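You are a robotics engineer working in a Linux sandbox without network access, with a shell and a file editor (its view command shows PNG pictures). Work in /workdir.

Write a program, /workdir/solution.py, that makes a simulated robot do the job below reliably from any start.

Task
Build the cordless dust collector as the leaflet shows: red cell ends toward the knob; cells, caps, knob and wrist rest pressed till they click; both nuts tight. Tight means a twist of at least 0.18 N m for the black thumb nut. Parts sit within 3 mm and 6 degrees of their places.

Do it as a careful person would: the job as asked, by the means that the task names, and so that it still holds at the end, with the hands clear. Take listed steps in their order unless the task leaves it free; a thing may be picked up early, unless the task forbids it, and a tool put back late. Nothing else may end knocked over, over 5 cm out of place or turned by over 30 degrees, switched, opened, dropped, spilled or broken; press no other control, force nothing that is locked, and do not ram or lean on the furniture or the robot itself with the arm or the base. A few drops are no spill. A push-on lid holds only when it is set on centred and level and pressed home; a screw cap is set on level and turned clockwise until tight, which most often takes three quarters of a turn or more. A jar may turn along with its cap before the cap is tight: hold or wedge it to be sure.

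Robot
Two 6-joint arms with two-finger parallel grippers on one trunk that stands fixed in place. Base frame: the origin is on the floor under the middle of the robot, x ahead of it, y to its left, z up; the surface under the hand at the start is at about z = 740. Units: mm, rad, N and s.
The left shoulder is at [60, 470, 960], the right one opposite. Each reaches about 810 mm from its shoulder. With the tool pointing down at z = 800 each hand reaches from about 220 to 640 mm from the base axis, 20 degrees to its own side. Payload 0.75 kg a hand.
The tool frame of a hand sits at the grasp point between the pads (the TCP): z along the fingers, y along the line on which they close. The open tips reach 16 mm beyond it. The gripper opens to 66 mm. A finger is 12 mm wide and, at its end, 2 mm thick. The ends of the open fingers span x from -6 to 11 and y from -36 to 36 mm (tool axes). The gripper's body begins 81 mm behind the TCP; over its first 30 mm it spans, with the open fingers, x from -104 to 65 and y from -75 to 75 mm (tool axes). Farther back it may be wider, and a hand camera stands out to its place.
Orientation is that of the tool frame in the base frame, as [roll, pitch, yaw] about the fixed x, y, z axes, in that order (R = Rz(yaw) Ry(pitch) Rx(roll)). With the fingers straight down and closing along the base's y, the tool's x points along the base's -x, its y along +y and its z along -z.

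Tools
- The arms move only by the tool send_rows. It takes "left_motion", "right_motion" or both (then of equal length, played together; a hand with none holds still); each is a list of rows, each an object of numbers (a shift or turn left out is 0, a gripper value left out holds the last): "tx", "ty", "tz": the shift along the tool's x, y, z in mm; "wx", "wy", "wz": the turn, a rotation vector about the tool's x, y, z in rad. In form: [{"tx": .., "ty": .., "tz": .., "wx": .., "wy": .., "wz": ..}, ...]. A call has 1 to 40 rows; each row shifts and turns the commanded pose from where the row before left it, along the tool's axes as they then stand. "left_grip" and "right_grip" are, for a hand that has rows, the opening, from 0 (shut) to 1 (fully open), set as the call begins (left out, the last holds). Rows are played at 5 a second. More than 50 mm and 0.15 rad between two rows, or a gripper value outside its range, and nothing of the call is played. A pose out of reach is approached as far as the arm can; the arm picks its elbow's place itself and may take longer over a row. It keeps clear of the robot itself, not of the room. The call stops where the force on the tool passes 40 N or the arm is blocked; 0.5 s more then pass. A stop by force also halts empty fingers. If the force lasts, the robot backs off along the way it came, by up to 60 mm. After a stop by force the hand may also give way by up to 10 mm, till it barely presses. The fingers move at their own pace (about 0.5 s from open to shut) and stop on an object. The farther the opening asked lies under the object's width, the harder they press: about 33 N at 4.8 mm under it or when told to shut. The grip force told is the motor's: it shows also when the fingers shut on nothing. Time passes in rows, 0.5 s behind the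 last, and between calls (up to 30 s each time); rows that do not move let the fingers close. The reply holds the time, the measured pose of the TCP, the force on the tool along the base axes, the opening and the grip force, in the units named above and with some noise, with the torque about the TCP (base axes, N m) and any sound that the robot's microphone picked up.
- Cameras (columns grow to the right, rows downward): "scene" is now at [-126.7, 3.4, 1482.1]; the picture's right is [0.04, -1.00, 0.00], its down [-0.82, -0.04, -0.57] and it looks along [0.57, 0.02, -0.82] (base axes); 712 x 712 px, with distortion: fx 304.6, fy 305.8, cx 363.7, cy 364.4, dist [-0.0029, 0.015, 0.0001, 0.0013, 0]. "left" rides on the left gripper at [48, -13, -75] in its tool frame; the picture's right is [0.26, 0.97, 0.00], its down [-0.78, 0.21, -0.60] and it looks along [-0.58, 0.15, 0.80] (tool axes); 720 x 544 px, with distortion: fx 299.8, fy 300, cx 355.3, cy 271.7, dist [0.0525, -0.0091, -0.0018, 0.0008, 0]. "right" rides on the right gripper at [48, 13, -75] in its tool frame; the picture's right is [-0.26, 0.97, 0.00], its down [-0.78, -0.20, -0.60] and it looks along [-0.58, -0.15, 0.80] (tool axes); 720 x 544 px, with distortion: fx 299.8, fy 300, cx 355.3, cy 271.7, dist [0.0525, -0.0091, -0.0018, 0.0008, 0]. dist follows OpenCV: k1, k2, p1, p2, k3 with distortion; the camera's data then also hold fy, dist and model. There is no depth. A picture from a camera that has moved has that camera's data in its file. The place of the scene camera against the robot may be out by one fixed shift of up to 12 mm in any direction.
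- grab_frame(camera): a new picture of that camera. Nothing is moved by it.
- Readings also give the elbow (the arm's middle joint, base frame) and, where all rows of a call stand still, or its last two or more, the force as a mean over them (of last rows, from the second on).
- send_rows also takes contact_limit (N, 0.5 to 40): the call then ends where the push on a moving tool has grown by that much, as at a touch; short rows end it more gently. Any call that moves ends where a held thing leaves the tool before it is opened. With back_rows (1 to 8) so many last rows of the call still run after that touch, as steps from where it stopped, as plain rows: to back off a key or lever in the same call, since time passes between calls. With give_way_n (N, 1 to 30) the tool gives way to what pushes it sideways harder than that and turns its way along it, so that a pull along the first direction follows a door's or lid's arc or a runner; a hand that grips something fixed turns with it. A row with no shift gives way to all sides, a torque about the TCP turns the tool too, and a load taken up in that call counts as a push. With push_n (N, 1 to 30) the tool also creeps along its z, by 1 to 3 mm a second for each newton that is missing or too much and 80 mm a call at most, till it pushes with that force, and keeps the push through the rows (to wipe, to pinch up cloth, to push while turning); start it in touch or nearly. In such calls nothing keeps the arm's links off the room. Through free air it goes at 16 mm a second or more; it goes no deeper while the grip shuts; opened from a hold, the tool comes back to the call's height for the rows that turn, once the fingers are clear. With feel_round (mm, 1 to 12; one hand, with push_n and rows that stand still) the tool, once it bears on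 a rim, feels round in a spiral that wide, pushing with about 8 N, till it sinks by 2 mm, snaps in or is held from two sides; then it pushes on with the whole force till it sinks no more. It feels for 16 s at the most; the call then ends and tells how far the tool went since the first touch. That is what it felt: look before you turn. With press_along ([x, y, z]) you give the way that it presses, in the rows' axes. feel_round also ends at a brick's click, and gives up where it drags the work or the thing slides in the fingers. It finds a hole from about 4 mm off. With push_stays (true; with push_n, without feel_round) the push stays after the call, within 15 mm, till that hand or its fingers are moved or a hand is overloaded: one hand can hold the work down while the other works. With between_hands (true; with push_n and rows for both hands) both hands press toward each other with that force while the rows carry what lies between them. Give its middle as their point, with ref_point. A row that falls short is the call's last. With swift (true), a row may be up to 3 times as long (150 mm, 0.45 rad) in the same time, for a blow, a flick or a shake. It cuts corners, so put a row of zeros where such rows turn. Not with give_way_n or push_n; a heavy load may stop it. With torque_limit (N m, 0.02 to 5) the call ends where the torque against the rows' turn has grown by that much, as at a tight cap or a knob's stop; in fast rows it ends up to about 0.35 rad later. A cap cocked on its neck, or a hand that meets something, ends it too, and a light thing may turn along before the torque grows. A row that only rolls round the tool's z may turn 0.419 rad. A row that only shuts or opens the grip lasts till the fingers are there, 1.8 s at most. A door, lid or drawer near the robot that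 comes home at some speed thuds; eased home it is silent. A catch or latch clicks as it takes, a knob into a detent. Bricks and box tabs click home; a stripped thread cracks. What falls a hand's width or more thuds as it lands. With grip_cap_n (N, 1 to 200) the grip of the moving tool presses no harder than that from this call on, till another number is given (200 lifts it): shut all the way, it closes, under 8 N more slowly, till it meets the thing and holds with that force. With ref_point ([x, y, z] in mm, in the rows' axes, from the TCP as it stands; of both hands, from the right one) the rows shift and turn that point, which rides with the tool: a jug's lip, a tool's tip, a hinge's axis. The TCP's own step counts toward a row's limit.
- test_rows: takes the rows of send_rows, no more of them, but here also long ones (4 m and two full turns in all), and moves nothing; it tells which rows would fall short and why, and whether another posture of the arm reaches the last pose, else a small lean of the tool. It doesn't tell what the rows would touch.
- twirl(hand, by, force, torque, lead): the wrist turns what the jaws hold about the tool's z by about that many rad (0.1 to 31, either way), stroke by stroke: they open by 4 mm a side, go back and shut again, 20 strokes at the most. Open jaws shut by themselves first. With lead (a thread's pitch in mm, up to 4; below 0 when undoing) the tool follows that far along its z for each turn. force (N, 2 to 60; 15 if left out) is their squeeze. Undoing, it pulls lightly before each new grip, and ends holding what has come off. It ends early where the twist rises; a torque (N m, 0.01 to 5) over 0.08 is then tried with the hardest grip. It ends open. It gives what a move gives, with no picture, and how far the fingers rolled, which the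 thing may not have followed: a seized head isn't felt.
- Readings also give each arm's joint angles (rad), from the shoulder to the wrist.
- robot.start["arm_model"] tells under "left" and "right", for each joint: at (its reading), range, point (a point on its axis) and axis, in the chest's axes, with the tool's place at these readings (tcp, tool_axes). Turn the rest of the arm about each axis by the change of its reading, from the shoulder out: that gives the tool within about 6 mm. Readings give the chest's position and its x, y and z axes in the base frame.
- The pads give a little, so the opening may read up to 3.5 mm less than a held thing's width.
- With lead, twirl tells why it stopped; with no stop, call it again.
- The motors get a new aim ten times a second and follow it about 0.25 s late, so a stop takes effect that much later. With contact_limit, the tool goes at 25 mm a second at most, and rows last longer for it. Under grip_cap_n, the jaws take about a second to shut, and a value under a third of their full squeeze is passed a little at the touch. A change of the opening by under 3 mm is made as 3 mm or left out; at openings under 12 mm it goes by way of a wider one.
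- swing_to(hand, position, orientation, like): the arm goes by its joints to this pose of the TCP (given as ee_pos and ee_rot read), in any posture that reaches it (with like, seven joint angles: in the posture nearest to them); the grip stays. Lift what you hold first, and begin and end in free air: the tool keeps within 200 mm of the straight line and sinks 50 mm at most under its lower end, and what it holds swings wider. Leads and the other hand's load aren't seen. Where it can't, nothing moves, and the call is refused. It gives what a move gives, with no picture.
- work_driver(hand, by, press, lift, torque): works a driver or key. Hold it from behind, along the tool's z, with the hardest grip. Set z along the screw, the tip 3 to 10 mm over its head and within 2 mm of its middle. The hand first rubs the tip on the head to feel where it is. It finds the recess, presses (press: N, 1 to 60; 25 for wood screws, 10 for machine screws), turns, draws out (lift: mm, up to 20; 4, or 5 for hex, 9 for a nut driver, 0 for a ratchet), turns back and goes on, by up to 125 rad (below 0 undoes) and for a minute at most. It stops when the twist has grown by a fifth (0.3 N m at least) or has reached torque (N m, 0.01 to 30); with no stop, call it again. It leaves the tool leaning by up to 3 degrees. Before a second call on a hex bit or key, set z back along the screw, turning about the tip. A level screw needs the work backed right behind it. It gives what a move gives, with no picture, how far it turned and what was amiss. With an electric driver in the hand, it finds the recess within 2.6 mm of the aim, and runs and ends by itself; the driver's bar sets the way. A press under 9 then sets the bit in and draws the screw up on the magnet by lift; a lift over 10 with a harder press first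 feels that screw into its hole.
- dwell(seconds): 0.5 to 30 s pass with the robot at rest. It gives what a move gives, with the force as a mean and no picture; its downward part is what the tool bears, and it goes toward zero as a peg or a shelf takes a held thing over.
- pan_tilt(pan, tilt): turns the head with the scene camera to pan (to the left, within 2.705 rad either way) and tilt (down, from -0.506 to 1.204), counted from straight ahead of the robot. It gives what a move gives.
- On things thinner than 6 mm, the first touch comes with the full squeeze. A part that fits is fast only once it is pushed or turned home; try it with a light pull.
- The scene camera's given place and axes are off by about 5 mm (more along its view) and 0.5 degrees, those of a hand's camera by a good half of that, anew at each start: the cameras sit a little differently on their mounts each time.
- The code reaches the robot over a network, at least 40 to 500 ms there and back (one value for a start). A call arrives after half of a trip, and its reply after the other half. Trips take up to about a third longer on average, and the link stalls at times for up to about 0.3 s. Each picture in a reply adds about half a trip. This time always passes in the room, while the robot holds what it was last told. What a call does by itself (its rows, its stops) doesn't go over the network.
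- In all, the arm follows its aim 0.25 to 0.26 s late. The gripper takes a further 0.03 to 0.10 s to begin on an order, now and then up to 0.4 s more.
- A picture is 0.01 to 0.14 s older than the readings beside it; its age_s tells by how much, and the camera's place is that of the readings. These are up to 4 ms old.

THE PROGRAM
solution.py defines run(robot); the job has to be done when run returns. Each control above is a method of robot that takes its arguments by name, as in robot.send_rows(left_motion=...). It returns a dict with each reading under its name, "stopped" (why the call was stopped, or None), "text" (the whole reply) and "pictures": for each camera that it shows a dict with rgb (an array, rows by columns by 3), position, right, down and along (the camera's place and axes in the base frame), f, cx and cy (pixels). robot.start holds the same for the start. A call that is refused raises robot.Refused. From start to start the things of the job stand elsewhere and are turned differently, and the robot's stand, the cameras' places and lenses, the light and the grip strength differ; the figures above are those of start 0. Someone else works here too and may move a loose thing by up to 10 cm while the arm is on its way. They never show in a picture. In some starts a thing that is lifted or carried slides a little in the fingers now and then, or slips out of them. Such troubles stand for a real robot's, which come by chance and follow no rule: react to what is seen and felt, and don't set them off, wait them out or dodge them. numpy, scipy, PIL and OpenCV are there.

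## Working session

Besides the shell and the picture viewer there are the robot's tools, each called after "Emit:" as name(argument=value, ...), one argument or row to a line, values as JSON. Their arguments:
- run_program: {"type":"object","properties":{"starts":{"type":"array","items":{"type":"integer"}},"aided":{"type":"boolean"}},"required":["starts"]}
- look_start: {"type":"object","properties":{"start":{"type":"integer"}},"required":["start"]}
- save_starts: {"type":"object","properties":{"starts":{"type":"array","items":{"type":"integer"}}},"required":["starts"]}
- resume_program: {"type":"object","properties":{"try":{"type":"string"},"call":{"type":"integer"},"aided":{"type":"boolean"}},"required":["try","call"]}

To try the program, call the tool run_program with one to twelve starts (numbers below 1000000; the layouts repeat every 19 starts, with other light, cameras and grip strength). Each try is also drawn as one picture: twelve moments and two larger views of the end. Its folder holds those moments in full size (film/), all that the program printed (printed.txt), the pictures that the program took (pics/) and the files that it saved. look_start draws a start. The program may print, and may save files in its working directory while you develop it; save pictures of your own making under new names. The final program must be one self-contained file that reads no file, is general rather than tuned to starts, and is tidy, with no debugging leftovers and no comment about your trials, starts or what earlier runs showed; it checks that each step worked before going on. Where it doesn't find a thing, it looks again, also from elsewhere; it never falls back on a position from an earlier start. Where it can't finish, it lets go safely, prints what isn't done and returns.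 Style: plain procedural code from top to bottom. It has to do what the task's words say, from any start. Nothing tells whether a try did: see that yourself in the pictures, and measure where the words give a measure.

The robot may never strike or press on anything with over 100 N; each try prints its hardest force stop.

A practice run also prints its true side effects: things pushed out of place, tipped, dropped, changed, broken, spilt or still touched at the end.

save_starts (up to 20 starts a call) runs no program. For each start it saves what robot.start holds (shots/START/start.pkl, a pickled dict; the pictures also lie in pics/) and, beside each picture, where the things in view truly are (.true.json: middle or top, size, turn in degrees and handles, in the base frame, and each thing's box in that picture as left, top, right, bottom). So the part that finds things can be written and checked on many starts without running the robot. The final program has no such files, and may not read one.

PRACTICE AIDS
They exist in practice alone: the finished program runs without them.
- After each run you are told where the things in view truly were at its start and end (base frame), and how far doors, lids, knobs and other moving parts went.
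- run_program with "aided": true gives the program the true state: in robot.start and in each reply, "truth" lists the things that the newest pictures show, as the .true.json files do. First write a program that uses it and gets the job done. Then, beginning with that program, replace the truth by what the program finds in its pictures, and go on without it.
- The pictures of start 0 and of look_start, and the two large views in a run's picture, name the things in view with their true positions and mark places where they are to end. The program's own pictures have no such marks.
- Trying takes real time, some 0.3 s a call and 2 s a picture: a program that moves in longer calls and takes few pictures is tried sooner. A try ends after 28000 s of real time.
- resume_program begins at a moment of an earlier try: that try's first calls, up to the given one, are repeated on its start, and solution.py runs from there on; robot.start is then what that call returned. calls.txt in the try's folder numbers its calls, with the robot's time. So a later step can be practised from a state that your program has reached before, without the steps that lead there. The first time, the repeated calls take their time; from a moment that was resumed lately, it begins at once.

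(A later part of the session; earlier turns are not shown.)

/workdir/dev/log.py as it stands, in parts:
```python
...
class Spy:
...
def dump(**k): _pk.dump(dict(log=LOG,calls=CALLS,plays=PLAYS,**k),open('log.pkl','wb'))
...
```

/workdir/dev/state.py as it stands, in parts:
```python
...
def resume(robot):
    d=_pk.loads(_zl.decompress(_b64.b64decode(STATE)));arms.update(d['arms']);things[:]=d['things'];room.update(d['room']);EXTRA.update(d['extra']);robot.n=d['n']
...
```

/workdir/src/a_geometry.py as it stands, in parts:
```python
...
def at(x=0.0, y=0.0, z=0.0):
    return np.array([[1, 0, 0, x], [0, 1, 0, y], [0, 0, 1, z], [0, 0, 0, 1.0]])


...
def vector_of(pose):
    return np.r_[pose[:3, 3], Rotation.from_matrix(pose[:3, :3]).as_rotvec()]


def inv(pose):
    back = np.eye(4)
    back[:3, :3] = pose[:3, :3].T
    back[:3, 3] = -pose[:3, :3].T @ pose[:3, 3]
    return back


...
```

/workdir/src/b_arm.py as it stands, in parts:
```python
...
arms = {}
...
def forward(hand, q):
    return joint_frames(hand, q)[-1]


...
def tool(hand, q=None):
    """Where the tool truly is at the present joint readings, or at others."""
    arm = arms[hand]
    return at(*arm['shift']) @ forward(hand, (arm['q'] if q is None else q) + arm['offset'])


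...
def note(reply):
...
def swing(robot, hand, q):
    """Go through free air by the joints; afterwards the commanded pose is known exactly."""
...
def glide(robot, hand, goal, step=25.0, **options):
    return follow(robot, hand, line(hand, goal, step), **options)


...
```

```bash
cd /workdir && cat src/e_find.py src/f_moves.py src/g_scene.py
```

```text
# ---------------------------------------------------------------- finding things roughly, in a picture laid flat on the table

CELL = 2.0
WOOD = np.array([214, 190, 150])
MAP_X, MAP_Y = np.meshgrid(np.arange(190, 840, CELL), np.arange(-640, 680, CELL), indexing='ij')

room = {}

# Red over green and green over blue, in percent of the brightness, and how widely these spread.
HUES = {'orange': (40, 32, 14), 'green': (-35, 26, 20), 'red': (62, -1, 26), 'mint': (-17, 6, 10), 'pink': (13, -3, 7),
        'blue': (-26, -28, 24), 'wood': (11, 19.5, 9), 'plain': (1, 2, 13)}

# Per kind: the height it is seen at, the turn after which it repeats (0: round), the least score, and its patches as
# (look, weight, x, y, half length, half width, breadth if only a rim).
PATTERNS = {
    'base': (20, 2 * PI, 0.5, [('white', 0.8, 0, -10, 138, 14, 0), ('white', 0.4, 0, 0, 142, 87, 8), ('white', -0.7, 0, 0, 165, 110, 10)]
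             + [('white', -0.25, x, y, 22, 22, 8) for x, y in SHAFTS]
             + [('white', -0.1, MIDDLE + k * 115.9, CELL_ROW, 5, 20, 0) for k in (-1, 1)]),
    'housing': (43, PI, 0.35, [('mint', 1, 0, 0, 124, 60, 0), ('mint', -0.7, 0, 0, 150, 92, 16)]),
    'rest': (44, PI, 0.3, [('pink', 1, 0, 0, 116, 24, 0), ('pink', -1, 0, 0, 140, 50, 14)]),
    'tray': (9, PI, 0.25, [('warm', -1, 0, 0, 166, 133, 8), ('warm', 1, 0, 0, 177, 144, 8)]),
    'filter': (22, PI, 0.12, [('blue', 1, 0, 0, 103, 39, 7), ('blue', 0.2, 0, 0, 20, 6, 0), ('blue', -0.7, 0, 0, 120, 56, 10),
                              ('blue', -0.5, 0, 0, 88, 24, 8)]),
    'grille': (14, PI, 0.35, [(name, 0.25, 0, y, 100, 17, 0) for y in (-20, 20) for name in ('slots', 'dark')]
               + [('slots', -0.3, 0, 0, 124, 56, 16), ('dark', -0.3, 0, 0, 134, 54, 10)]),
    'rotor': (6, 0, 0.4, [('dark', 0.4, 0, 0, 14, 14, 0), ('dark', 0.6, 0, 0, 26, 26, 10), ('dark', -1, 0, 0, 46, 46, 8)]),
    'cell': (13, 2 * PI, 0.4, [('green', 1, -5, 0, 25, 6, 0), ('red', 0.6, 28, 0, 4, 6, 0), ('green', -1, 0, 0, 42, 22, 8)]),
    'cap': (11, 0, 0.25, [('orange', 1, 0, 0, 6, 6, 0), ('orange', -1, 0, 0, 20, 20, 6)]),
    'knob': (14, 0, 0.25, [('mint', 1, 0, 0, 8, 8, 0), ('mint', -1, 0, 0, 26, 26, 7)]),
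    'nut': (9, 0, 0.4, [('dark', 1, 0, 0, 11, 11, 0), ('dark', -1, 0, 0, 26, 26, 6)])}


def balanced(view):
    """A view with its colours evened out, so that the table top looks the same in any light."""
    spots = pixels(view, np.dstack([MAP_X, MAP_Y, 0 * MAP_X + TABLE]))[::6, ::6]
    colours = sample(view['smooth'], spots)[(sample(view['mask'], spots, outside=9) == 0) & room['bare'][::6, ::6]]
    colours = colours[colours.mean(1) > 100]
    if len(colours) < 30:
        return view
    order = np.argsort((colours[:, 0] - colours[:, 2]) / colours.mean(1))
    wood = np.median(colours[order[int(0.6 * len(order)):int(0.9 * len(order))]], 0)
    return dict(view, smooth=view['smooth'] * (WOOD / wood).astype(np.float32))


def looks_like(view, name):
    """How much each pixel has a certain look, from 0 to 1."""
    rgb = view['smooth']
    light = rgb.mean(2) / WOOD.mean()
    if name in HUES:
        u, v, spread = HUES[name]
        scale = 100 / (rgb.mean(2) + 10)
        miss = np.hypot(scale * (rgb[..., 0] - rgb[..., 1]) - u, scale * (rgb[..., 1] - rgb[..., 2]) - v)
        return np.clip(1.6 - miss / spread, 0, 1) * np.clip((light - (0.72 if name == 'wood' else 0.3)) / 0.13, 0, 1)
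    if name == 'warm':
        return np.clip((rgb[..., 0] - rgb[..., 2]) / (rgb.mean(2) + 10) / 0.1 - 1.8, 0, 1) + 0.5 * looks_like(view, 'mint')
    if name == 'white':
        return np.clip((rgb[..., 2] / WOOD.mean() - 0.8) / 0.2, 0, 1) * looks_like(view, 'plain')
    if name == 'dark':
        return np.clip((0.9 - light) / 0.25, 0, 1) * np.clip(2 - np.ptp(rgb, axis=2) / 28, 0, 1)
    raw = view['rgb'].mean(2)
    grain = cv2.blur(abs(raw - cv2.blur(raw, (3, 3))) / (raw + 20), (3, 3))
    return np.clip(grain / 0.03 - 0.3, 0, 1) * np.clip((1 - cv2.blur(light, (3, 3))) / 0.15, 0, 1) * looks_like(view, 'plain')


def laid_flat(view, name, height):
    spots = pixels(view, np.dstack([MAP_X, MAP_Y, 0 * MAP_X + TABLE + height]))
    return sample((looks_like(view, name) * (view['mask'] == 0)).astype(np.float32), spots, outside=0)


def patch(x, y, half_x, half_y, rim, yaw, reach):
    """A patch of a pattern as a filter that averages over it; round where there is no yaw."""
    a, b = np.meshgrid(*[np.arange(-reach, reach + 1) * CELL] * 2, indexing='ij')
    if yaw is None:
        depth = half_x - np.hypot(a, b)
    else:
        c, s = np.cos(yaw), np.sin(yaw)
        depth = np.minimum(half_x - abs(c * a + s * b - x), half_y - abs(c * b - s * a - y))
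    cover = np.clip(depth / CELL + 0.5, 0, 1) * (np.clip((rim - depth) / CELL + 0.5, 0, 1) if rim else 1)
    return cover / cover.sum()


def cells_of(points):
    """Row and column in the map under each point."""
    spots = np.round((np.asarray(points)[..., :2] - [MAP_X[0, 0], MAP_Y[0, 0]]) / CELL).astype(np.int32)
    return spots[..., 0].clip(0, MAP_X.shape[0] - 1), spots[..., 1].clip(0, MAP_X.shape[1] - 1)


def paint(chart, points, value):
    return cv2.fillConvexPoly(chart, cv2.convexHull(np.stack(cells_of(points)[::-1], -1)), float(value))


def distance_from(area):
    return cv2.distanceTransform((~area).astype(np.uint8), cv2.DIST_L2, 5).clip(0, 1000) * CELL


def corners_of(thing):
    return apply(thing['pose'], np.vstack([piece['points'] for piece in SHAPES[thing['kind']]]))


def covered(thing, margin, eye=None):
    """The part of the map that a thing stands on, and that it hides from an eye."""
    corners = corners_of(thing)
    if eye is not None:
        corners = np.vstack([corners, eye + (corners - eye) * (TABLE - eye[2]) / (corners[:, 2:] - eye[2])])
    return distance_from(paint(np.zeros(MAP_X.shape, np.uint8), corners, 1) > 0) <= margin


def spot(view, kind, taken, count=1):
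    """The likeliest places of a kind of thing, outside the taken part of the map: (score, x, y, yaw) each."""
    height, period, least, patches = PATTERNS[kind]
    maps = {name: laid_flat(view, name, height) for name in {p[0] for p in patches}}
    reach = int(max(np.hypot(abs(p[2]) + p[4], abs(p[3]) + p[5]) for p in patches) / CELL) + 1
    best, best_yaw = np.full(MAP_X.shape, -9.0), np.zeros(MAP_X.shape)
    for yaw in np.arange(0, period, np.radians(4)) if period else [None]:
        score = sum(cv2.filter2D(flat, -1, sum(p[1] * patch(*p[2:], yaw, reach) for p in patches if p[0] == name),
                                 borderType=cv2.BORDER_CONSTANT) for name, flat in maps.items())
        best_yaw[score > best] = yaw or 0
        best = np.maximum(best, score)
    best[taken] = -9
    found = []
    while len(found) < count and best.max() > least:
        i = np.unravel_index(best.argmax(), best.shape)
        found.append((best[i], MAP_X[i], MAP_Y[i], best_yaw[i]))
        best[covered(dict(kind=kind, pose=at(MAP_X[i], MAP_Y[i]) @ rz(best_yaw[i])), reach / 2)] = -9
    return found


# ---------------------------------------------------------------- getting about, and calibrating the arms

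CLEAR = TABLE + 150


def stance(x, y, z, heading, lean=0.0):
    """The tool pointing down, leaning toward its heading, with the camera on the side that faces away from it."""
    return at(x, y, z) @ rz(heading) @ ry(PI - lean)


def bearing(hand, point):
    return np.arctan2(point[1] - SHOULDER[hand][1], point[0] - SHOULDER[hand][0])


def raised(hand, pose, height):
    """Joint readings with the tool at least that high, drawn in toward the shoulder as far as needed."""
    pose, away = at(z=max(0, height - pose[2, 3])) @ pose, bearing(hand, pose[:3, 3])
    for draw in range(0, 200, 4):
        q = readings_for(hand, at(-draw * np.cos(away), -draw * np.sin(away)) @ pose, False)
        if q is not None and q[2] > LOWEST[2] + 0.1:
            return q
    raise Trouble('a pose is out of reach')


def between(start, end):
    count = int(np.max(abs(end - start) / [0.06, 0.06, 0.08, 0.1, 0.1, 0.13])) + 1
    return [start + (end - start) * i / count for i in range(1, count + 1)]


def rise(robot, hand, height=CLEAR, **options):
    """Go straight up to a height, and make sure of the commanded pose there."""
    arm, pose = arms[hand], tool(hand)
    if pose[2, 3] < height - 12:
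        follow(robot, hand, [raised(hand, pose, z) for z in np.linspace(pose[2, 3], height, int((height - pose[2, 3]) / 25) + 2)[1:]],
               **options)
    if not arm['synced']:
        swing(robot, hand, arm['q'])


def travel(robot, hand, goal, height=CLEAR, **options):
    """Go up, over and down to a pose, with the other arm out of the way."""
    arm = arms[hand]
    end = readings_for(hand, goal)
    if end is None:
        raise Trouble('a pose is out of reach')
    for other in HANDS:
        if other != hand and not arms[other]['parked']:
            park(robot, other)
    rise(robot, hand, height)
    arm['parked'] = False
    top = raised(hand, goal, height)
    path = []
    for q in between(arm['q'], top):
        pose = tool(hand, q)
        path.append(raised(hand, pose, height) if pose[2, 3] < height - 10 else q)
    drop = height - goal[2, 3]
    if drop > 0:
        path += [raised(hand, goal, z) for z in np.linspace(height, goal[2, 3], int(drop / 25) + 2)[1:-1]] + [end]
    reply = follow(robot, hand, path, **options)
    if reply['stopped'] and not arm.get('holding'):
        raise Trouble(f'the {hand} arm was stopped: {reply["stopped"]}')


def park(robot, hand):
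    """Fold an arm to its own side, out of the scene camera's view of the table."""
    arm = arms[hand]
    rise(robot, hand)
    rest = np.array([-0.45, -0.25, 1.85, 0, 1.54, np.clip(arm['q'][5], -1.6, 1.6)])
    follow(robot, hand, between(arm['q'], rest))
    arm['parked'] = True


def gaze(hand, point, height, roll, least_lean=0.0):
    """A pose of the tool, that high above a point, from which its camera sees the point well."""
    away = bearing(hand, point)
    for lean in np.arange(least_lean, 1.2, 0.05):
        pose = stance(*point, away, lean) @ rz(SIDE[hand] * roll) @ at(x=-15, z=-height / np.cos(lean))
        q = readings_for(hand, pose)
        if q is not None and q[2] > 0.55:
            return pose
    return None


def calibrate(base, sightings):
    """Fit each arm's joint offsets, shoulder and camera mount, and the base's place, to what the cameras saw of the base."""
    doubt = np.r_[8, 8, 0.1, [0.025, 0.008, 0.012, 0.05, 0.035, 0.045, 4, 4, 2.5, 0.6, 0.4, 1.5, 0.007, 0.007, 0.007] * 2]
    first, start = {hand: arms[hand]['mount'] for hand in HANDS}, base['pose']

    def errors(scaled):
        v = scaled * doubt
        base['pose'] = at(v[0], v[1]) @ start @ rz(v[2])
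        for hand, own in zip(HANDS, v[3:].reshape(2, -1)):
            arms[hand].update(offset=own[:6], shift=own[6:9], mount=at(*own[9:12]) @ first[hand] @ pose_of(np.r_[0, 0, 0, own[12:]]))
        misses = [vector_of(inv(tool(hand, q)) @ base['pose'] @ inv(arms[hand]['mount'] @ seen)) for hand, q, seen in sightings]
        return np.r_[np.ravel(misses / np.repeat([0.4, 0.002], 3)), scaled]

    return errors(least_squares(errors, np.zeros(len(doubt)), loss='soft_l1', f_scale=2.5).x)[:-len(doubt)].reshape(-1, 6)


def learn_arms(robot, base):
    """Look at the base from several sides with each hand, and calibrate."""
    sightings = []
    for hand in HANDS:
        seen = 0
        for roll, height, lean, aside in ((0, 190, 0, 0), (-2.3, 150, 0.5, 40), (-1.1, 135, 0, -40), (1.1, 150, 0.45, -40),
                                          (2.4, 135, 0, 40), (0.5, 170, 0.3, 0), (-0.5, 170, 0.1, 0), (-1.7, 170, 0.2, 0)):
            pose = gaze(hand, apply(base['pose'], [aside, 0, 0]), height, roll, lean)
            if pose is None or seen == 5:
                continue
            travel(robot, hand, pose)
            view = look(robot, hand)
            turns = np.arange(-0.15, 0.151, 0.015)
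            rough = scan(view, base, [view['camera'] @ pose_of([0, 0, 0, a, b, c]) @ inv(view['camera']) @ base['pose']
                                      for c in (-0.08, -0.04, 0, 0.04, 0.08) for a in turns for b in turns], 2)
            found = fit(view, base, rough, [15, 15, 15, 0.1, 0.1, 0.1], (16, 10, 6, 4, 3, 2))
            if found['share'] > 0.7 and found['count'] > 70:
                sightings.append((hand, view['q'], inv(view['camera']) @ found['pose']))
                seen += 1
        if seen < 3:
            raise Trouble(f'the {hand} camera could not make out the base')
    return calibrate(base, sightings)


def wake(robot):
    for hand in HANDS:
        arms[hand] = dict(offset=np.zeros(6), shift=np.zeros(3), trim=np.zeros(6), mount=MOUNT[hand], synced=False, parked=False, holding=None)
    note(robot.start)
    things.clear()
    shares = {}
    for hand in HANDS:
        arms[hand]['mount'], shares[hand] = find_mount(view_of(robot.start['pictures'][hand], hand), hand)
    for hand in HANDS:
        park(robot, hand)
        if shares[hand] < 0.85:
            mount, share = find_mount(look(robot, hand), hand)
            arms[hand]['mount'] = mount if share > shares[hand] else arms[hand]['mount']


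# ---------------------------------------------------------------- keeping track of the scene

COUNTS = {'base': 1, 'tray': 2, 'housing': 1, 'rest': 1, 'filter': 1, 'grille': 1, 'rotor': 3, 'cell': 3, 'cap': 3, 'knob': 1, 'nut': 2}
ROUND = ('rotor', 'cap', 'knob', 'nut')

# How far a thing's middle stays from whatever else has been found.
ELBOW_ROOM = {'tray': 105, 'grille': 28, 'rotor': 14}
REACH = np.minimum(*[np.hypot(MAP_X - x, MAP_Y - y) for x, y, _ in SHOULDER.values()])

# Height of a thing's origin when it lies on the bare table, and when it lies in a tray.
LYING = {'tray': (0, 0), 'base': (PLATE, PLATE), 'cell': (8.8, 16), 'filter': (0, 12), 'grille': (0, 12)}


def every(kind):
    return [thing for thing in things if thing['kind'] == kind]


def lying(kind, x, y, yaw):
    in_tray = any(np.all(abs(apply(inv(tray['pose']), [x, y, 0])[:2]) < [165, 132]) for tray in every('tray'))
    return at(x, y, TABLE + LYING.get(kind, (0, 4))[in_tray]) @ rz(yaw)


def scene_view(robot):
    for hand in HANDS:
        if not arms[hand]['parked']:
            park(robot, hand)
    view = look(robot, 'scene')
    return balanced(dict(view, camera=room['shift'] @ view['camera']))


def find_all(view, kinds):
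    """Look for the loose things of some kinds; one that is still where it was keeps its more exact pose."""
    taken = np.zeros(MAP_X.shape, bool)
    for kind in COUNTS:
        if kind in kinds:
            old = [thing for thing in every(kind) if 'seat' not in thing]
            things[:] = [thing for thing in things if thing['kind'] != kind or 'seat' in thing]
            strange = room['strange'] & (kind in ROUND + ('cell', 'grille'))
            barred = (distance_from(taken | strange) <= ELBOW_ROOM.get(kind, 5)) | (REACH > 770 - 1.2 * ELBOW_ROOM.get(kind, 0))
            for _, x, y, yaw in spot(view, kind, barred, COUNTS[kind] - len(every(kind))):
                pose = lying(kind, x, y, yaw)
                same = [thing for thing in old if thing.get('seen') and apart(thing['pose'], pose) < 12]
                things.append(same[0] if same else dict(kind=kind, pose=pose))
        for thing in every(kind) if kind != 'tray' else []:
            taken |= covered(thing, 3, view['camera'][:3, 3])
        if kind == 'filter':
            chart_table(view)


def chart_table(view):
    """Note where the table is bare, and where something else than the job's things stands or the table ends."""
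    wood = cv2.medianBlur(laid_flat(view, 'wood', 0), 5) > 0.5
    ours = np.any([covered(thing, 10, view['camera'][:3, 3]) for thing in things], axis=0)
    room['strange'] = distance_from(distance_from(wood | ours) > 45) <= 45
    room['edge'] = MAP_X[(wood.mean(1) > 0.5).argmax(), 0]
    room['strange'] |= MAP_X < room['edge']
    room['bare'] = wood & ~ours


def relief(skip=()):
    """The height of what stands on each cell of the map; strange things are taken to rise steeply from their foot."""
    behind = room['strange'] & (MAP_X > room['edge'] + 200)
    heights = (TABLE + np.minimum(2.5 * distance_from(~behind), 220)).astype(np.float32)
    pieces = [apply(thing['pose'], piece['points']) for thing in things if not any(thing is t for t in skip)
              for piece in SHAPES[thing['kind']]]
    drawn = np.zeros_like(heights)
    for corners in sorted(pieces, key=lambda corners: corners[:, 2].max()):
        paint(drawn, corners, corners[:, 2].max())
    return np.maximum(heights, drawn)


def put_base(pose):
    every('base')[0]['pose'] = pose
    for thing in things:
        if 'seat' in thing:
            thing['pose'] = pose @ thing['seat']


def upright(pose, z):
    return at(*pose[:2, 3], z) @ rz(yaw_of(pose))


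def examine(view, thing, reach):
    """Fit a loose thing that lies within some reach of where it was thought; tells how well it was seen."""
    kind, prior = thing['kind'], thing['pose']
    steps = np.linspace(-reach, reach, 2 * int(reach / 1.5) + 1)
    turns = {'rotor': np.arange(-3, 4) * 0.128, 'cell': np.arange(-3, 4) * reach / 200}.get(
        kind, [0] if kind in ROUND else np.arange(-2, 3) * reach / 600)
    rough = scan(view, thing, [at(x, y) @ prior @ rz(turn) for turn in turns for x in steps for y in steps], 1.5)
    doubt = [4, 4, 3, 0.001, 0.12, 0.1] if kind == 'cell' else [4, 4, 1.5, 0.005, 0.005, 0.1]
    return fit(view, thing, rough, doubt, (8, 5, 3, 2) if kind in ROUND else (12, 8, 5, 3, 2))


def notice(view, thing, reach):
    """Update a loose thing from a hand camera's view, if it shows there."""
    found = examine(view, thing, reach)
    seen = found['share'] > 0.6 and found['count'] >= 12
    if seen:
        thing.update(pose=found['pose'], seen=True)
    return seen


def notice_base(view, reach=0):
    """Update the base from a hand camera's view, if it shows there."""
    base = every('base')[0]
    prior = upright(base['pose'], TABLE + PLATE)
    if reach:
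        steps = np.linspace(-reach, reach, 15)
        prior = scan(view, base, [at(x, y) @ prior @ rz(turn) for turn in steps / 120 for x in steps for y in steps], 2)
    put_base(prior)
    found = fit(view, base, prior, [3, 3, 1, 0.003, 0.003, 0.02], (12, 8, 5, 3, 2))
    seen = found['share'] > 0.65 and found['count'] >= 40
    if seen:
        put_base(found['pose'])
    return seen


def get_ready(robot):
    """Find the base, calibrate on it, and then find everything else."""
    room.update(shift=np.eye(4), bare=MAP_X > 0, strange=MAP_X < 0)
    wake(robot)
    view = scene_view(robot)
    find_all(view, ['base'])
    if not every('base'):
        raise Trouble('the base was not found')
    base = every('base')[0]
    rough = base['pose']
    learn_arms(robot, base)
    room['shift'] = at(*(base['pose'] - rough)[:2, 3])
    find_all(dict(view, camera=room['shift'] @ view['camera']), list(COUNTS)[1:])
```

```bash
cd /workdir && cat src/h_plan.py src/i_hands.py; for f in build log state x4 x5 off lay; do echo "#### $f"; cat dev/$f.py; done
```

```text
# ---------------------------------------------------------------- choosing grips

# Per kind: the width between the pads, the fingertips' height over the part's origin, the grip's sideways place,
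# and the height over its seat at which the part first meets what takes it.
GRIPS = {'base': (26, 2, 0, 0), 'rotor': (26, 9.5, 0, 24), 'cap': (17.6, 2.5, 0, 6), 'cell': (17.7, -4.5, 0, 10),
         'knob': (23.8, 3, 0, 10), 'rest': (56, 22, 0, 22), 'housing': (3.8, 49, 40.4, 86), 'filter': (5.7, 12.5, 0, 27),
         'grille': (5.6, 4, 0, 14), 'nut': (25.8, 3.5, 0, 12)}
LEANS = np.radians([0, 8, -8, 15, -15, 21, -21, 27, -27, 32, 37, 42])
PAD = at(3.3, 0, 13.3)


def span(kind):
    """How wide the fingers open for a part."""
    return min(FULL_OPENING, max(20, GRIPS[kind][0] + 11))


def underside(opening):
    """Points all over what faces down on the gripper."""
    tip, root = np.array(FINGER_TIP), np.array([(-26, 6, -50), (20, 5, -32), (20, 24, -32), (-24, 24, -40)])
    steps = np.linspace(0, 1, 6)
    finger = [(1 - t) * (tip[i - 1] * s + tip[i] * (1 - s)) + t * (root[i - 1] * s + root[i] * (1 - s))
              for i in range(4) for s in steps[1:] for t in np.linspace(0, 1, 12)]
    body = [(x, y, z) for low, high, half, z in ((-30, 35, 75, -78), (35, 65, 36, -70), (-104, -30, 36, -81))
            for x in np.linspace(low, high, (high - low) // 5 + 1) for y in np.linspace(-half, half, half * 2 // 5 + 1)]
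    return np.vstack([finger_points(finger, opening, side) for side in (-1, 1)] + [body])


def grips_on(kind):
    """The ways to hold a part: a cost and the tool's pose in the part's axes each."""
    _, height, aside, _ = GRIPS[kind]
    for lean in LEANS:
        for along in (0, -35, 35) if kind == 'rest' else [0]:
            for across in {aside, -aside}:
                for heading in (0, PI) if kind == 'cell' else [0]:
                    tip = height + 4 * np.cos(lean) + 4.85 * abs(np.sin(lean))
                    yield (lean / 0.35) ** 2 + abs(along) / 35, stance(along, across, tip, heading, lean) @ inv(PAD)


def turns_of(kind):
    """The turns about the upright that make no difference to a part."""
    return np.arange(24) * PI / 12 if kind in ROUND + ('base',) else [0] if kind == 'cell' else [0, PI]


def obstacles(kind, skip=()):
    heights = relief(skip)
    return dict(points=underside(span(kind)), near=cv2.dilate(heights, cv2.getStructuringElement(cv2.MORPH_CROSS, (3, 3))),
                wide=cv2.dilate(heights, cv2.getStructuringElement(cv2.MORPH_ELLIPSE, (9, 9))))


def strain(hand, pose, lift):
    """How awkward it is for an arm to come down on a pose from above."""
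    cost = 0.0
    for height in (0, lift):
        q = readings_for(hand, at(z=height) @ pose)
        if q is None or q[2] < 0.45 or abs(q[5]) > 2.85:
            return np.inf
        cost = max(cost, (max(0, 0.85 - q[2]) / 0.25) ** 2 + (q[5] / 4) ** 2)
    return cost


def best_pose(hand, kind, place, grip, lift, around=None, shun=()):
    """The cheapest pose of the tool that has this grip on a part at some place, and its cost."""
    best = (np.inf, None)
    for turn in turns_of(kind):
        pose = place @ rz(turn) @ grip
        cost = strain(hand, pose, lift) + 5 * sum(abs(pose[:3, 1] @ other[:3, 1]) > 0.85 for other in shun)
        if cost < best[0] and around:
            points = apply(pose, around['points'])
            cells = cells_of(points)
            cost += 20 * np.any(around['near'][cells] > points[:, 2]) + min(4, np.sum(around['wide'][cells] > points[:, 2]) / 4)
        best = (cost, pose) if cost < best[0] else best
    return best


def ways_to_move(thing, start, end, hands=HANDS):
    """Ways to take a part from one place to another in one grip, cheapest first: cost, hand, grip and the tool's two poses."""
    kind, ways = thing['kind'], []
    around = obstacles(kind, [thing])
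    for hand in hands:
        for cost, grip in grips_on(kind):
            if not ways or cost < min(way[0] for way in ways):
                put, down = best_pose(hand, kind, end, grip, GRIPS[kind][3] + 15, around)
                if down is not None:
                    take, up = best_pose(hand, kind, start, grip, 40, around, thing.get('shun', ()))
                    ways += [(cost + take + put, hand, grip, up, down)] if up is not None else []
    return sorted(ways, key=lambda way: way[0])


# ---------------------------------------------------------------- taking, carrying and seating parts

def carry_height(hand, thing):
    """How high the TCP has to be for a held thing to pass over the studs."""
    return max(CLEAR, TABLE + PLATE + 102 + tool(hand)[2, 3] - corners_of(thing)[:, 2].min())


def grasp(robot, hand, thing, pose):
    """From just above a part, go down and take hold of it; tells whether that worked."""
    arm, kind = arms[hand], thing['kind']
    width, height = GRIPS[kind][:2]
    above = at(z=corners_of(thing)[:, 2].max() - thing['pose'][2, 3] - height + 4) @ pose
    glide(robot, hand, above, 15, opening=span(kind))
    settle(robot, hand, above, 1.5, 3)
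    trim = arm['trim']
    glide(robot, hand, pose, 6)
    settle(robot, hand, pose, 0.8, 2)
    if tool(hand)[2, 3] - pose[2, 3] > 2.5:
        arm['trim'] = trim
        return False
    fingers(robot, hand, 0)
    if not width - 4 < arm['opening'] < width + 2:
        fingers(robot, hand, span(kind))
        return False
    aside = (inv(tool(hand)) @ pose)[1, 3]
    arm.update(holding=thing, hold=at(y=-aside) @ inv(tool(hand)) @ thing['pose'])
    return True


def see_held(view, hand):
    """Update how a part sits in the fingers; tells whether it is there."""
    arm = arms[hand]
    thing = arm['holding']
    found = fit(view, thing, tool(hand) @ arm['hold'], [1, 1, 0.6, 0.015, 0.015, 0.04], (8, 5, 3, 2))
    thing['pose'] = found['pose']
    arm['hold'] = inv(tool(hand)) @ found['pose']
    return found['share'] > 0.6


def seated_pose(hand, seat):
    """The tool's pose that puts the held part on its seat, turned as little as possible from where it is."""
    arm = arms[hand]
    place = every('base')[0]['pose'] @ seat
    turn = yaw_of(inv(place) @ tool(hand) @ arm['hold'])
    return place @ rz(turn if arm['holding']['kind'] in ROUND else PI * np.round(turn / PI)) @ inv(arm['hold'])
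#### build
import glob,sys,base64,zlib
def core(): return '\n\n\n'.join(open(f).read().strip() for f in sorted(glob.glob('/workdir/src/?_*.py')))+'\n'
if __name__=='__main__':
    s=core()
    for f in sys.argv[1:]:
        if f.endswith('.pkl'): s+='\nSTATE='+repr(base64.b64encode(zlib.compress(open(f,'rb').read())))
        else: s+='\n'+open(f).read()
    open('/workdir/solution.py','w').write(s.rstrip()+'\n')
#### log
import pickle as _pk, time as _tm, copy as _cp
np.set_printoptions(suppress=True,linewidth=170,precision=2)
LOG=[];CALLS=[]
class Spy:
    def __init__(s,r): s.r=r;s.start=r.start;s.Refused=r.Refused;s.n=0;s.last=r.start;s.truth=r.start.get('truth')
    def __getattr__(s,k):
        f=getattr(s.r,k)
        def g(**a):
            s.n+=1;r=f(**a)
            if r.get('truth'): s.truth=r['truth']
            if 'clock' in r: s.last=r
            CALLS.append(dict(n=s.n,name=k,args={a_:b for a_,b in a.items() if not a_.endswith('motion')},reply={a_:b for a_,b in r.items() if a_!='pictures'}))
            if r.get('stopped'): print('  STOP',s.n,k,r['stopped'])
            return r
        return g
_look=look
def look(robot,camera):
    v=_look(robot,camera)
    LOG.append(dict(n=robot.n,view={k:(cv2.imencode('.png',x)[1] if k in('rgb','mask') else x) for k,x in v.items() if k!='smooth'},arms=_cp.deepcopy(arms),things=_cp.deepcopy(things),truth=robot.truth,fits=[]))
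    return v
_fit=fit
def fit(view,thing,pose,*a,**k):
    r=_fit(view,thing,pose,*a,**k)
    if LOG: LOG[-1]['fits'].append(dict(i=[j for j,t in enumerate(things) if t is thing],kind=thing['kind'],prior=pose,**r))
    return r
def dump(**k): _pk.dump(dict(log=LOG,calls=CALLS,plays=PLAYS,**k),open('log.pkl','wb'))
_play=play
PLAYS=[]
def play(robot,hand,aims,opening=None,**o):
    q0=arms[hand]['q'].copy();r=_play(robot,hand,aims,opening,**o)
    PLAYS.append(dict(n=robot.n,hand=hand,q0=q0,aims=[joints_for(hand,a) for a in aims],q=arms[hand]['q'].copy(),force=arms[hand]['force'],stopped=r['stopped'],trim=arms[hand]['trim'],clock=r['clock'],text=r['text']))
    return r
#### state
import base64 as _b64, zlib as _zl
def checkpoint(robot,name):
    _pk.dump(dict(n=robot.n,arms=arms,things=things,room=room,extra=EXTRA),open(f'cp_{name}.pkl','wb'));print('CHECKPOINT',name,'call',robot.n,'clock',robot.last['clock'])
EXTRA={}
def resume(robot):
    d=_pk.loads(_zl.decompress(_b64.b64decode(STATE)));arms.update(d['arms']);things[:]=d['things'];room.update(d['room']);EXTRA.update(d['extra']);robot.n=d['n']
def err(hand,goal):
    t=tool(hand);return np.r_[t[:3,3]-goal[:3,3],np.degrees(Rotation.from_matrix(t[:3,:3]@goal[:3,:3].T).as_rotvec())]
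#### x4
def fetch(robot,thing,seat):
    base=every('base')[0];kind=thing['kind']
    cost,hand,grip,up,down=ways_to_move(thing,thing['pose'],base['pose']@seat)[0];print(kind,'plan',round(cost,2),hand,'lean',np.degrees(np.arccos(-up[2,2])).round(),readings_for(hand,up),readings_for(hand,down))
    travel(robot,hand,at(z=45)@up,opening=66);v=look(robot,hand);p0=thing['pose']
    print(' seen',notice(v,thing,18),thing['pose'][:3,3]-p0[:3,3],LOG[-1]['fits'][-1]['share'])
    up=min([thing['pose']@rz(a)@grip for a in (np.arange(360)*PI/180 if kind in ROUND else turns_of(kind))],key=lambda p:norm((p-up)[:3,:3].ravel()))
    print(' grasp',grasp(robot,hand,thing,up),err(hand,up),arms[hand]['opening'])
    h0=arms[hand]['hold'];glide(robot,hand,at(z=25)@tool(hand),8);v=look(robot,hand);print(' held',see_held(v,hand),vector_of(inv(h0)@arms[hand]['hold'])*[1,1,1,57,57,57],LOG[-1]['fits'][-1]['share'])
    travel(robot,hand,at(z=GRIPS[kind][3]+12)@down,carry_height(hand,thing));h0=arms[hand]['hold'];b0=base['pose']
    v=look(robot,hand);print(' held',see_held(v,hand),vector_of(inv(h0)@arms[hand]['hold'])*[1,1,1,57,57,57],LOG[-1]['fits'][-1]['share'],'base',notice_base(v),vector_of(inv(b0)@base['pose'])*[1,1,1,57,57,57],LOG[-1]['fits'][-1]['count'])
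    return hand
def run(robot):
    robot=Spy(robot)
    try:
        get_ready(robot);checkpoint(robot,'ready')
        th=min(every('rotor'),key=lambda t:t['pose'][1,3]);seat=at(*SHAFTS[2],12)
        hand=fetch(robot,th,seat);checkpoint(robot,'hover');goal=seated_pose(hand,seat)
        for i in range(4): glide(robot,hand,at(z=27)@goal,5);print(err(hand,goal),arms[hand]['force'])
        for z in (22,18,14): r=glide(robot,hand,at(z=z)@goal,3,free=False);print(z,err(hand,goal),arms[hand]['force'])
        look(robot,hand)
        if err(hand,goal)[2]>21:
            r=play(robot,hand,[arms[hand]['aim']]*3,push_n=8,feel_round=4);print(r['text'],err(hand,goal))
        look(robot,hand)
    finally: dump()
#### x5
def run(robot):
    robot=Spy(robot);resume(robot);hand='right';arm=arms[hand];np.set_printoptions(precision=1)
    try:
        glide(robot,hand,at(z=15)@tool(hand));q0=arm['q'].copy();c0=q0-sag(q0)
        def go(d,rows=1,tag=''):
            play(robot,hand,[forward(hand,c0+np.array(d)/1000)]*rows);print(tag,np.array(d,float),'->',(arm['q']-q0)*1000,forward(hand,arm['q'])[:3,3]-forward(hand,q0)[:3,3])
        for i in range(3): go([0]*6,1,'hold')
        go([0]*6,10,'hold10')
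        for s in (1,-1):
            for k in range(2,26,2): go(s*k*np.array([.5,1,1,.6,.6,.7]),1,'ramp')
            for i in range(3): go(s*k*np.array([.5,1,1,.6,.6,.7]),1,'same')
            go(s*k*np.array([.5,1,1,.6,.6,.7]),15,'same15')
            note(robot.dwell(seconds=3));print('dwell',(arm['q']-q0)*1000)
            c0=arm['q']-sag(arm['q']);q0=arm['q'].copy()
    finally: dump()
#### off
import sys,pickle,time,json,glob;sys.path.insert(0,'/workdir/dev')
import build
from mont import mont
exec(compile(build.core(),'core','exec'))
np.set_printoptions(suppress=True,linewidth=170,precision=2)
def newarms():
    for h in HANDS: arms[h]=dict(offset=np.zeros(6),shift=np.zeros(3),mount=MOUNT[h],trim=np.zeros(6))
def overlay(view,thing,pose,sc=1,mask=True,im=None):
    e=outline(view,thing,pose,gap=3)
    if im is None:
        im=cv2.resize(view['rgb'],None,fx=sc,fy=sc,interpolation=cv2.INTER_CUBIC)
        if mask:
            c,_=cv2.findContours(cv2.resize(view['mask'],None,fx=sc,fy=sc),cv2.RETR_LIST,cv2.CHAIN_APPROX_NONE);cv2.drawContours(im,c,-1,(255,255,0),1)
    if len(e['spots']):
        o,c=find_edges(view,e,2)
        for u,k in zip(e['spots'],c&(abs(o)<1.2)): cv2.circle(im,tuple(np.round((u+.5)*sc-.5).astype(int)),1 if sc>1 else 0,(0,255,0) if k else (255,0,255),-1)
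    return im
def load(run):
    d=pickle.load(open(glob.glob(f'/workdir/runs/{run}*/log.pkl')[0],'rb'));return d
def restore(l):
    v=dict(l['view']);v['rgb']=cv2.imdecode(v['rgb'],-1);v['mask']=cv2.imdecode(v['mask'],-1);v['smooth']=cv2.GaussianBlur(v['rgb'].astype(np.float32),(0,0),0.6)
    arms.clear();arms.update(pickle.loads(pickle.dumps(l['arms'])));things[:]=pickle.loads(pickle.dumps(l['things']));return v
#### lay
import json,glob,numpy as np
def things(s):
    out=[]
    for c in('scene','left','right'):
        for t in json.load(open(f'/workdir/shots/{s}/pics/000_{c}.true.json'))['things']:
            if not any(u['name']==t['name'] and u['centre']==t['centre'] for u in out): out.append(t)
    return out
AB={'collector base':'B','fan rotor':'R','fan housing':'H','pleated filter':'F','collector grille':'G','rotor cap':'c','battery cell':'C','black thumb nut':'N','wrist rest':'W','speed knob':'K'}
if __name__=='__main__':
  for s in range(19):
    T=things(s);o=''
    for a in 'BHFGWRCcNK':
        for t in T:
            if AB.get(t['name'])==a:
                c=t['centre'];o+=f" {a}{c[0]:.0f},{c[1]:.0f}"+(f"@{t['yaw']:.0f}" if a in'BHFGWC' else '')+(f"t{t['tilt']}" if t['tilt']>4 else '')+('T' if t['foot_top_z'][0]<742 and a!='B' else '')
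    print(s,o,[t['name'] for t in T if t['name'] not in AB])
```

View /workdir/start0/pics/000_scene.png

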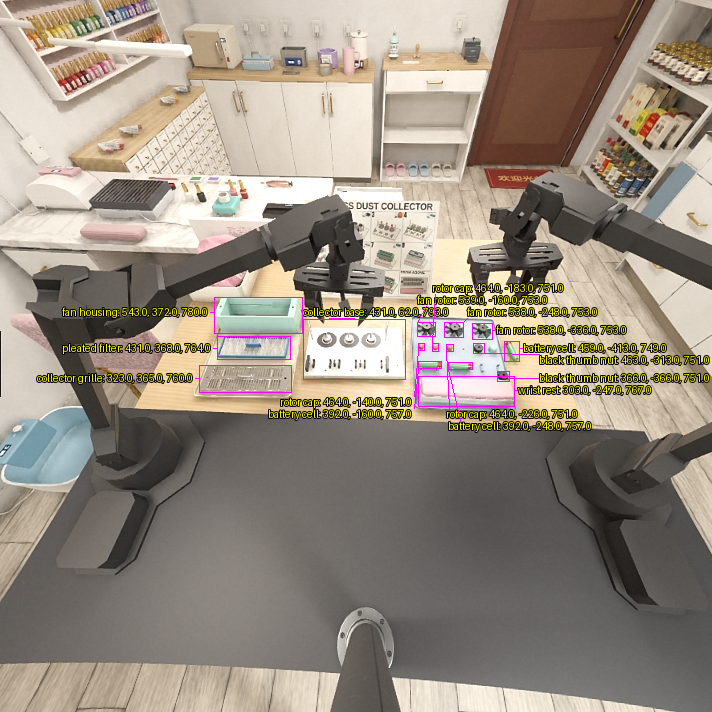

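```bash
cd /workdir && python3 dev/lay.py; cat runs/011_start0/printed.txt | head -60; tail -5 runs/011_start0/calls.txt | cut -c1-400
```

```text
0  B431,62@-88 H543,372@-88 F431,368@-88 G323,365@-88 W303,-247@-90 R539,-160 R538,-248 R538,-336 C392,-160@-90 C392,-248@-90 C459,-413@8T c464,-140 c464,-183 c464,-226 N366,-366 N463,-313 []
1  B473,14@-6 H588,303@-87 F476,298@-87 G368,293@-87 W363,-305@-91 R599,-219 R598,-307 R597,-395 C452,-218@-91 C451,-306@-91 C450,-394@-91 c524,-198 c524,-242 c523,-285 N501,-421 N534,-361 []
2  B425,92@-174 H536,365@-88 F424,361@-88 G316,356@-88 W312,-260@-90 R515,-86T R547,-259 R547,-347 C400,-172@-90 C400,-260@-90 C400,-348@-90 c472,-152 c472,-195 c472,-238 N472,-282 N472,-325 []
3  B414,76@5 H545,338@-90 F433,338@-90 G325,338@-90 W312,-260@-90 R607,-77T R644,-281T R547,-347 C400,-172@-90 C400,-260@-90 C497,-437@-25T c472,-152 c472,-195 c472,-238 N427,-340 N370,-337 []
4  B464,-9@-169 H592,260@-90 F480,260@-90 G372,260@-90 W362,-360@-90 R616,-185T R696,-333T R597,-447 C450,-272@-90 C450,-360@-90 C450,-448@-90 c522,-252 c522,-295 c522,-338 N522,-382 N491,-518T []
5  B479,121@7 H602,405@-91 F490,406@-91 G382,408@-91 W362,-210@-90 R588,-147 R695,-209T R597,-297 C450,-122@-90 C451,-210@-90 C429,-305@-135t34T c522,-102 c522,-145 c522,-188 N514,-252 N581,-367T []
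6  B488,145@-86 H593,449@-92 F481,453@-92 G373,457@-92 W362,-160@-90 R694,-142T R597,-159 R597,-247 C450,-72@-90 C450,-160@-90 C451,-248@-90 c522,-52 c522,-95 c522,-138 N522,-181 N522,-225 []
7  B450,-49@-89 H603,264@-89 F491,262@-89 G383,260@-89 W376,-349@-92 R613,-266 R611,-354 R608,-442 C467,-263@-92 C464,-351@-92 C434,-517@178T c539,-245 c538,-288 c536,-331 N535,-375 N510,-425 []
8  B424,141@-163 H538,447@-92 F426,451@-92 G318,455@-92 W312,-160@-90 R643,-118T R547,-159 R547,-247 C400,-72@-90 C400,-160@-90 C400,-248@-90 c472,-52 c472,-95 c472,-138 N472,-182 N472,-225 []
9  B460,1@-175 H591,286@-96 F479,298@-96 G372,310@-96 W352,-304@-88 R691,-335T R587,-296 R590,-384 C438,-213@-88 C440,-301@-88 C443,-389@-88 c509,-191 c510,-234 c511,-277 N513,-321 N514,-364 []
10  B533,-11@-1 H652,250@-94 F540,258@-94 G433,265@-94 W412,-360@-90 R746,-387T R649,-306 R647,-447 C500,-272@-90 C500,-360@-90 C500,-448@-90 c572,-252 c572,-295 c572,-338 N572,-382 N549,-438 []
11  B485,38@91 H646,374@-85 F541,315@87 G426,357@-85 W412,-260@-90 R647,-171 R647,-259 R647,-347 C500,-172@-90 C500,-260@-90 C511,-357@-35t47T c572,-152 c572,-195 c572,-238 N572,-282 N609,-419T []
12  B442,-28@4 H599,316@-89 F487,313@-89 G379,310@-89 W362,-310@-90 R700,-345T R597,-309 R597,-397 C450,-222@-90 C450,-310@-90 C450,-398@-90 c522,-202 c522,-245 c522,-288 N513,-358 N393,-469T []
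13  B450,100@-90 H548,413@-87 F436,406@-87 G328,400@-87 W312,-210@-90 R648,-253T R562,-111 R547,-297 C400,-122@-90 C401,-210@-90 C401,-298@-90 c472,-102 c472,-145 c472,-188 N358,-368T N504,-366T []
14  B413,42@-91 H550,355@-90 F438,355@-90 G330,355@-90 W312,-260@-90 R648,-200T R547,-259 R547,-347 C400,-172@-90 C401,-260@-90 C401,-348@-90 c472,-152 c472,-195 c472,-238 N472,-281 N483,-312 []
15  B435,-57@-90 H535,278@-85 F424,269@-85 G316,260@-85 W308,-356@-89 R542,-266 R543,-354 R544,-442 C395,-268@-89 C396,-356@-89 C397,-444@-89 c467,-247 c467,-290 c468,-333 N468,-377 N468,-420 []
16  B443,-7@-93 H535,299@-94 F416,286@-91 G316,313@-94 W312,-310@-90 R547,-221 R547,-309 R547,-397 C400,-222@-90 C400,-310@-90 C400,-398@-90 c472,-202 c472,-245 c472,-288 N472,-332 N442,-381 []
17  B447,83@-24 H537,379@-94 F425,387@-94 G318,396@-94 W312,-210@-90 R642,-182T R547,-209 R547,-297 C400,-122@-90 C400,-210@-90 C400,-298@-90 c472,-102 c472,-145 c472,-188 N429,-370T N472,-275 []
18  B455,-8@90 H596,312@-89 F484,309@-89 G376,307@-89 W362,-310@-90 R652,-143T R697,-294T R597,-397 C450,-222@-90 C450,-310@-90 C450,-398@-90 c522,-202 c522,-245 c522,-288 N575,-465T N490,-347 []
hold [0. 0. 0. 0. 0. 0.] -> [  0.3  -1.8 -10.8  -1.1   7.9   0.5] [0.7 1.  4.5]
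hold [0. 0. 0. 0. 0. 0.] -> [  0.3  -0.9 -12.4  -1.2   8.6   0.7] [0.8 1.1 4.5]
hold [0. 0. 0. 0. 0. 0.] -> [  0.2  -0.6 -13.4  -1.2   9.3   0.7] [0.9 1.1 4.6]
hold10 [0. 0. 0. 0. 0. 0.] -> [  0.3   0.5 -16.   -1.4  10.6   1.2] [1.  1.3 4.7]
ramp [1.  2.  2.  1.2 1.2 1.4] -> [  0.2   0.8 -14.9  -1.1  12.9   0.8] [0.5 0.8 4. ]
ramp [2.  4.  4.  2.4 2.4 2.8] -> [  0.3   0.3 -10.4  -2.1   5.8   2.3] [0.9 0.9 3.1]
ramp [3.  6.  6.  3.6 3.6 4.2] -> [ 0.1  0.  -8.9  1.1  8.8 -0.5] [-0.   0.6  2.7]
ramp [4.  8.  8.  4.8 4.8 5.6] -> [ 0.6  1.4 -3.4  2.8  7.   1.6] [-1.2  0.2  0. ]
ramp [ 5. 10. 10.  6.  6.  7.] -> [ 0.6  1.8 -4.9  3.6 10.9  3.5] [-1.7  0.1  0.1]
ramp [ 6.  12.  12.   7.2  7.2  8.4] -> [ 2.3  8.2 -6.9  0.9 18.9  6.8] [-3.5 -0.7 -3.8]
ramp [ 7.  14.  14.   8.4  8.4  9.8] -> [ 2.7  9.1 -4.6  2.6 19.8  7.8] [-4.5 -0.9 -5.2]
ramp [ 8.  16.  16.   9.6  9.6 11.2] -> [ 2.9 10.2 -1.9  6.1 15.5  5.6] [-4.9 -0.4 -6.4]
ramp [ 9.  18.  18.  10.8 10.8 12.6] -> [ 3.4 11.4  5.5  8.   9.8  5.3] [-5.9 -0.6 -9.4]
ramp [10. 20. 20. 12. 12. 14.] -> [ 4.8 17.4  7.2  8.6 23.9 12.5] [ -9.5  -2.5 -14.5]
ramp [11.  22.  22.  13.2 13.2 15.4] -> [ 5.6 17.4  7.3 10.  18.8 10.4] [ -9.3  -1.4 -14.2]
ramp [12.  24.  24.  14.4 14.4 16.8] -> [ 6.5 17.3 16.3 11.1 14.5 12.9] [-10.8  -1.9 -17. ]
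same [12.  24.  24.  14.4 14.4 16.8] -> [ 6.7 17.1 17.3 11.2 13.6 12.8] [-10.9  -1.9 -17.2]
same [12.  24.  24.  14.4 14.4 16.8] -> [ 6.8 16.8 18.2 11.2 13.  12.7] [-11.   -1.9 -17.3]
same [12.  24.  24.  14.4 14.4 16.8] -> [ 7.1 17.4 17.1 10.5 14.2 13.5] [-11.1  -1.9 -17.4]
same15 [12.  24.  24.  14.4 14.4 16.8] -> [ 6.9 18.3 17.2 12.6 14.4 12.2] [-11.4  -1.8 -17.9]
dwell [ 7.7 19.7 15.4 11.1 16.3 13.9]
ramp [-1.  -2.  -2.  -1.2 -1.2 -1.4] -> [  0.3  -1.  -10.5   0.8  10.3  -1.4] [0.1 0.9 3.8]
ramp [-2.  -4.  -4.  -2.4 -2.4 -2.8] -> [ -0.1   0.1 -13.8  -2.4   8.7  -2. ] [1.4 1.  4.2]
ramp [-3.  -6.  -6.  -3.6 -3.6 -4.2] -> [ -0.1   0.7 -21.2  -7.4  12.   -1.2] [2.7 1.2 6. ]
ramp [-4.  -8.  -8.  -4.8 -4.8 -5.6] -> [ -0.2   0.3 -22.7  -6.1   0.9  -6. ] [4.5 3.  7.4]
ramp [ -5. -10. -10.  -6.  -6.  -7.] -> [ -0.4  -1.5 -21.7  -5.6   8.   -5. ] [3.5 2.1 7.9]
ramp [ -6.  -12.  -12.   -7.2  -7.2  -8.4] -> [ -1.1  -2.8 -20.5  -4.9   3.7  -6.2] [4.3 2.3 8.5]
ramp [ -7.  -14.  -14.   -8.4  -8.4  -9.8] -> [ -1.4  -1.3 -24.1  -9.8  -4.9  -6.1] [6.8 3.1 9.1]
ramp [ -8.  -16.  -16.   -9.6  -9.6 -11.2] -> [ -1.4  -2.8 -21.7 -10.9  -4.1  -5.7] [6.5 2.6 9.1]
ramp [ -9.  -18.  -18.  -10.8 -10.8 -12.6] -> [ -3.3  -0.8 -27.8 -12.    2.   -6. ] [7.5 1.8 9.6]
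ramp [-10. -20. -20. -12. -12. -14.] -> [ -3.6  -3.3 -42.9 -14.6   8.5  -6.6] [ 9.7  3.3 16.1]
ramp [-11.  -22.  -22.  -13.2 -13.2 -15.4] -> [ -3.7  -1.7 -46.8 -19.5   0.1  -6.1] [12.1  4.2 16.8]
ramp [-12.  -24.  -24.  -14.4 -14.4 -16.8] -> [ -4.3  -2.5 -44.7 -19.5  -1.2  -8.9] [12.3  3.8 16.6]
same [-12.  -24.  -24.  -14.4 -14.4 -16.8] -> [ -4.9  -2.3 -45.8 -19.4  -0.2  -9.3] [12.6  3.6 16.8]
same [-12.  -24.  -24.  -14.4 -14.4 -16.8] -> [ -4.9  -2.5 -46.1 -19.4   0.2  -9.2] [12.6  3.6 17. ]
same [-12.  -24.  -24.  -14.4 -14.4 -16.8] -> [ -5.5  -4.5 -42.3 -17.8  -3.  -10.8] [12.7  3.5 17.2]
same15 [-12.  -24.  -24.  -14.4 -14.4 -16.8] -> [ -5.8  -5.7 -42.  -19.4  -3.1  -8.4] [13.1  3.2 17.8]
dwell [ -6.1  -6.5 -43.2 -19.6  -1.1  -8.1]
71 118.9 s send_rows
72 119.7 s send_rows
73 120.5 s send_rows
74 124.1 s send_rows
75 127.7 s dwell
```

```bash
cd /workdir && cat > dev/x6.py <<'EOF'
def run(robot):
    robot=Spy(robot);resume(robot);hand='right';arm=arms[hand];np.set_printoptions(precision=1)
    try:
        glide(robot,hand,at(z=25)@tool(hand));swing(robot,hand,arm['q']);note(robot.dwell(seconds=2));q0=arm['q'].copy();print(q0*100)
        def show(tag):
            r=robot.last;print(f'{tag:12s}',(arm['q']-q0)*1000,vector_of(inv(forward(hand,q0))@forward(hand,arm['q']))*[1,1,1,1000,1000,1000],np.array(r['right_wrist_force']))
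        def row(tag,n=1,**k):
            note(robot.send_rows(right_motion=[k]*n));show(tag)
        for i in range(5): row('tiny',tx=1e-4)
        for i in range(5): row('0.01',tx=0.01*(-1)**i)
        for i in range(14): row('tx+.3',tx=0.3)
        for i in range(14): row('tx-.3',tx=-0.3)
        for i in range(6): row('tx+1',tx=1.0)
        for i in range(6): row('tx-1',tx=-1.0)
        for i in range(10): row('wy+.002',wy=0.002)
        for i in range(10): row('wy-.002',wy=-0.002)
        for i in range(3): swing(robot,hand,q0);show('swing')
        for i in range(8): swing(robot,hand,q0+np.array([0,0,2*(i+1),0,0,0])/1000);show('swingJ3')
        for i in range(8): swing(robot,hand,q0+np.array([0,0,16,0,2*(i+1),0])/1000);show('swingJ5')
    finally: dump()
EOF
python3 dev/build.py dev/log.py dev/state.py runs/010_start0/cp_hover.pkl dev/x6.py
```

```text
(no output)
```

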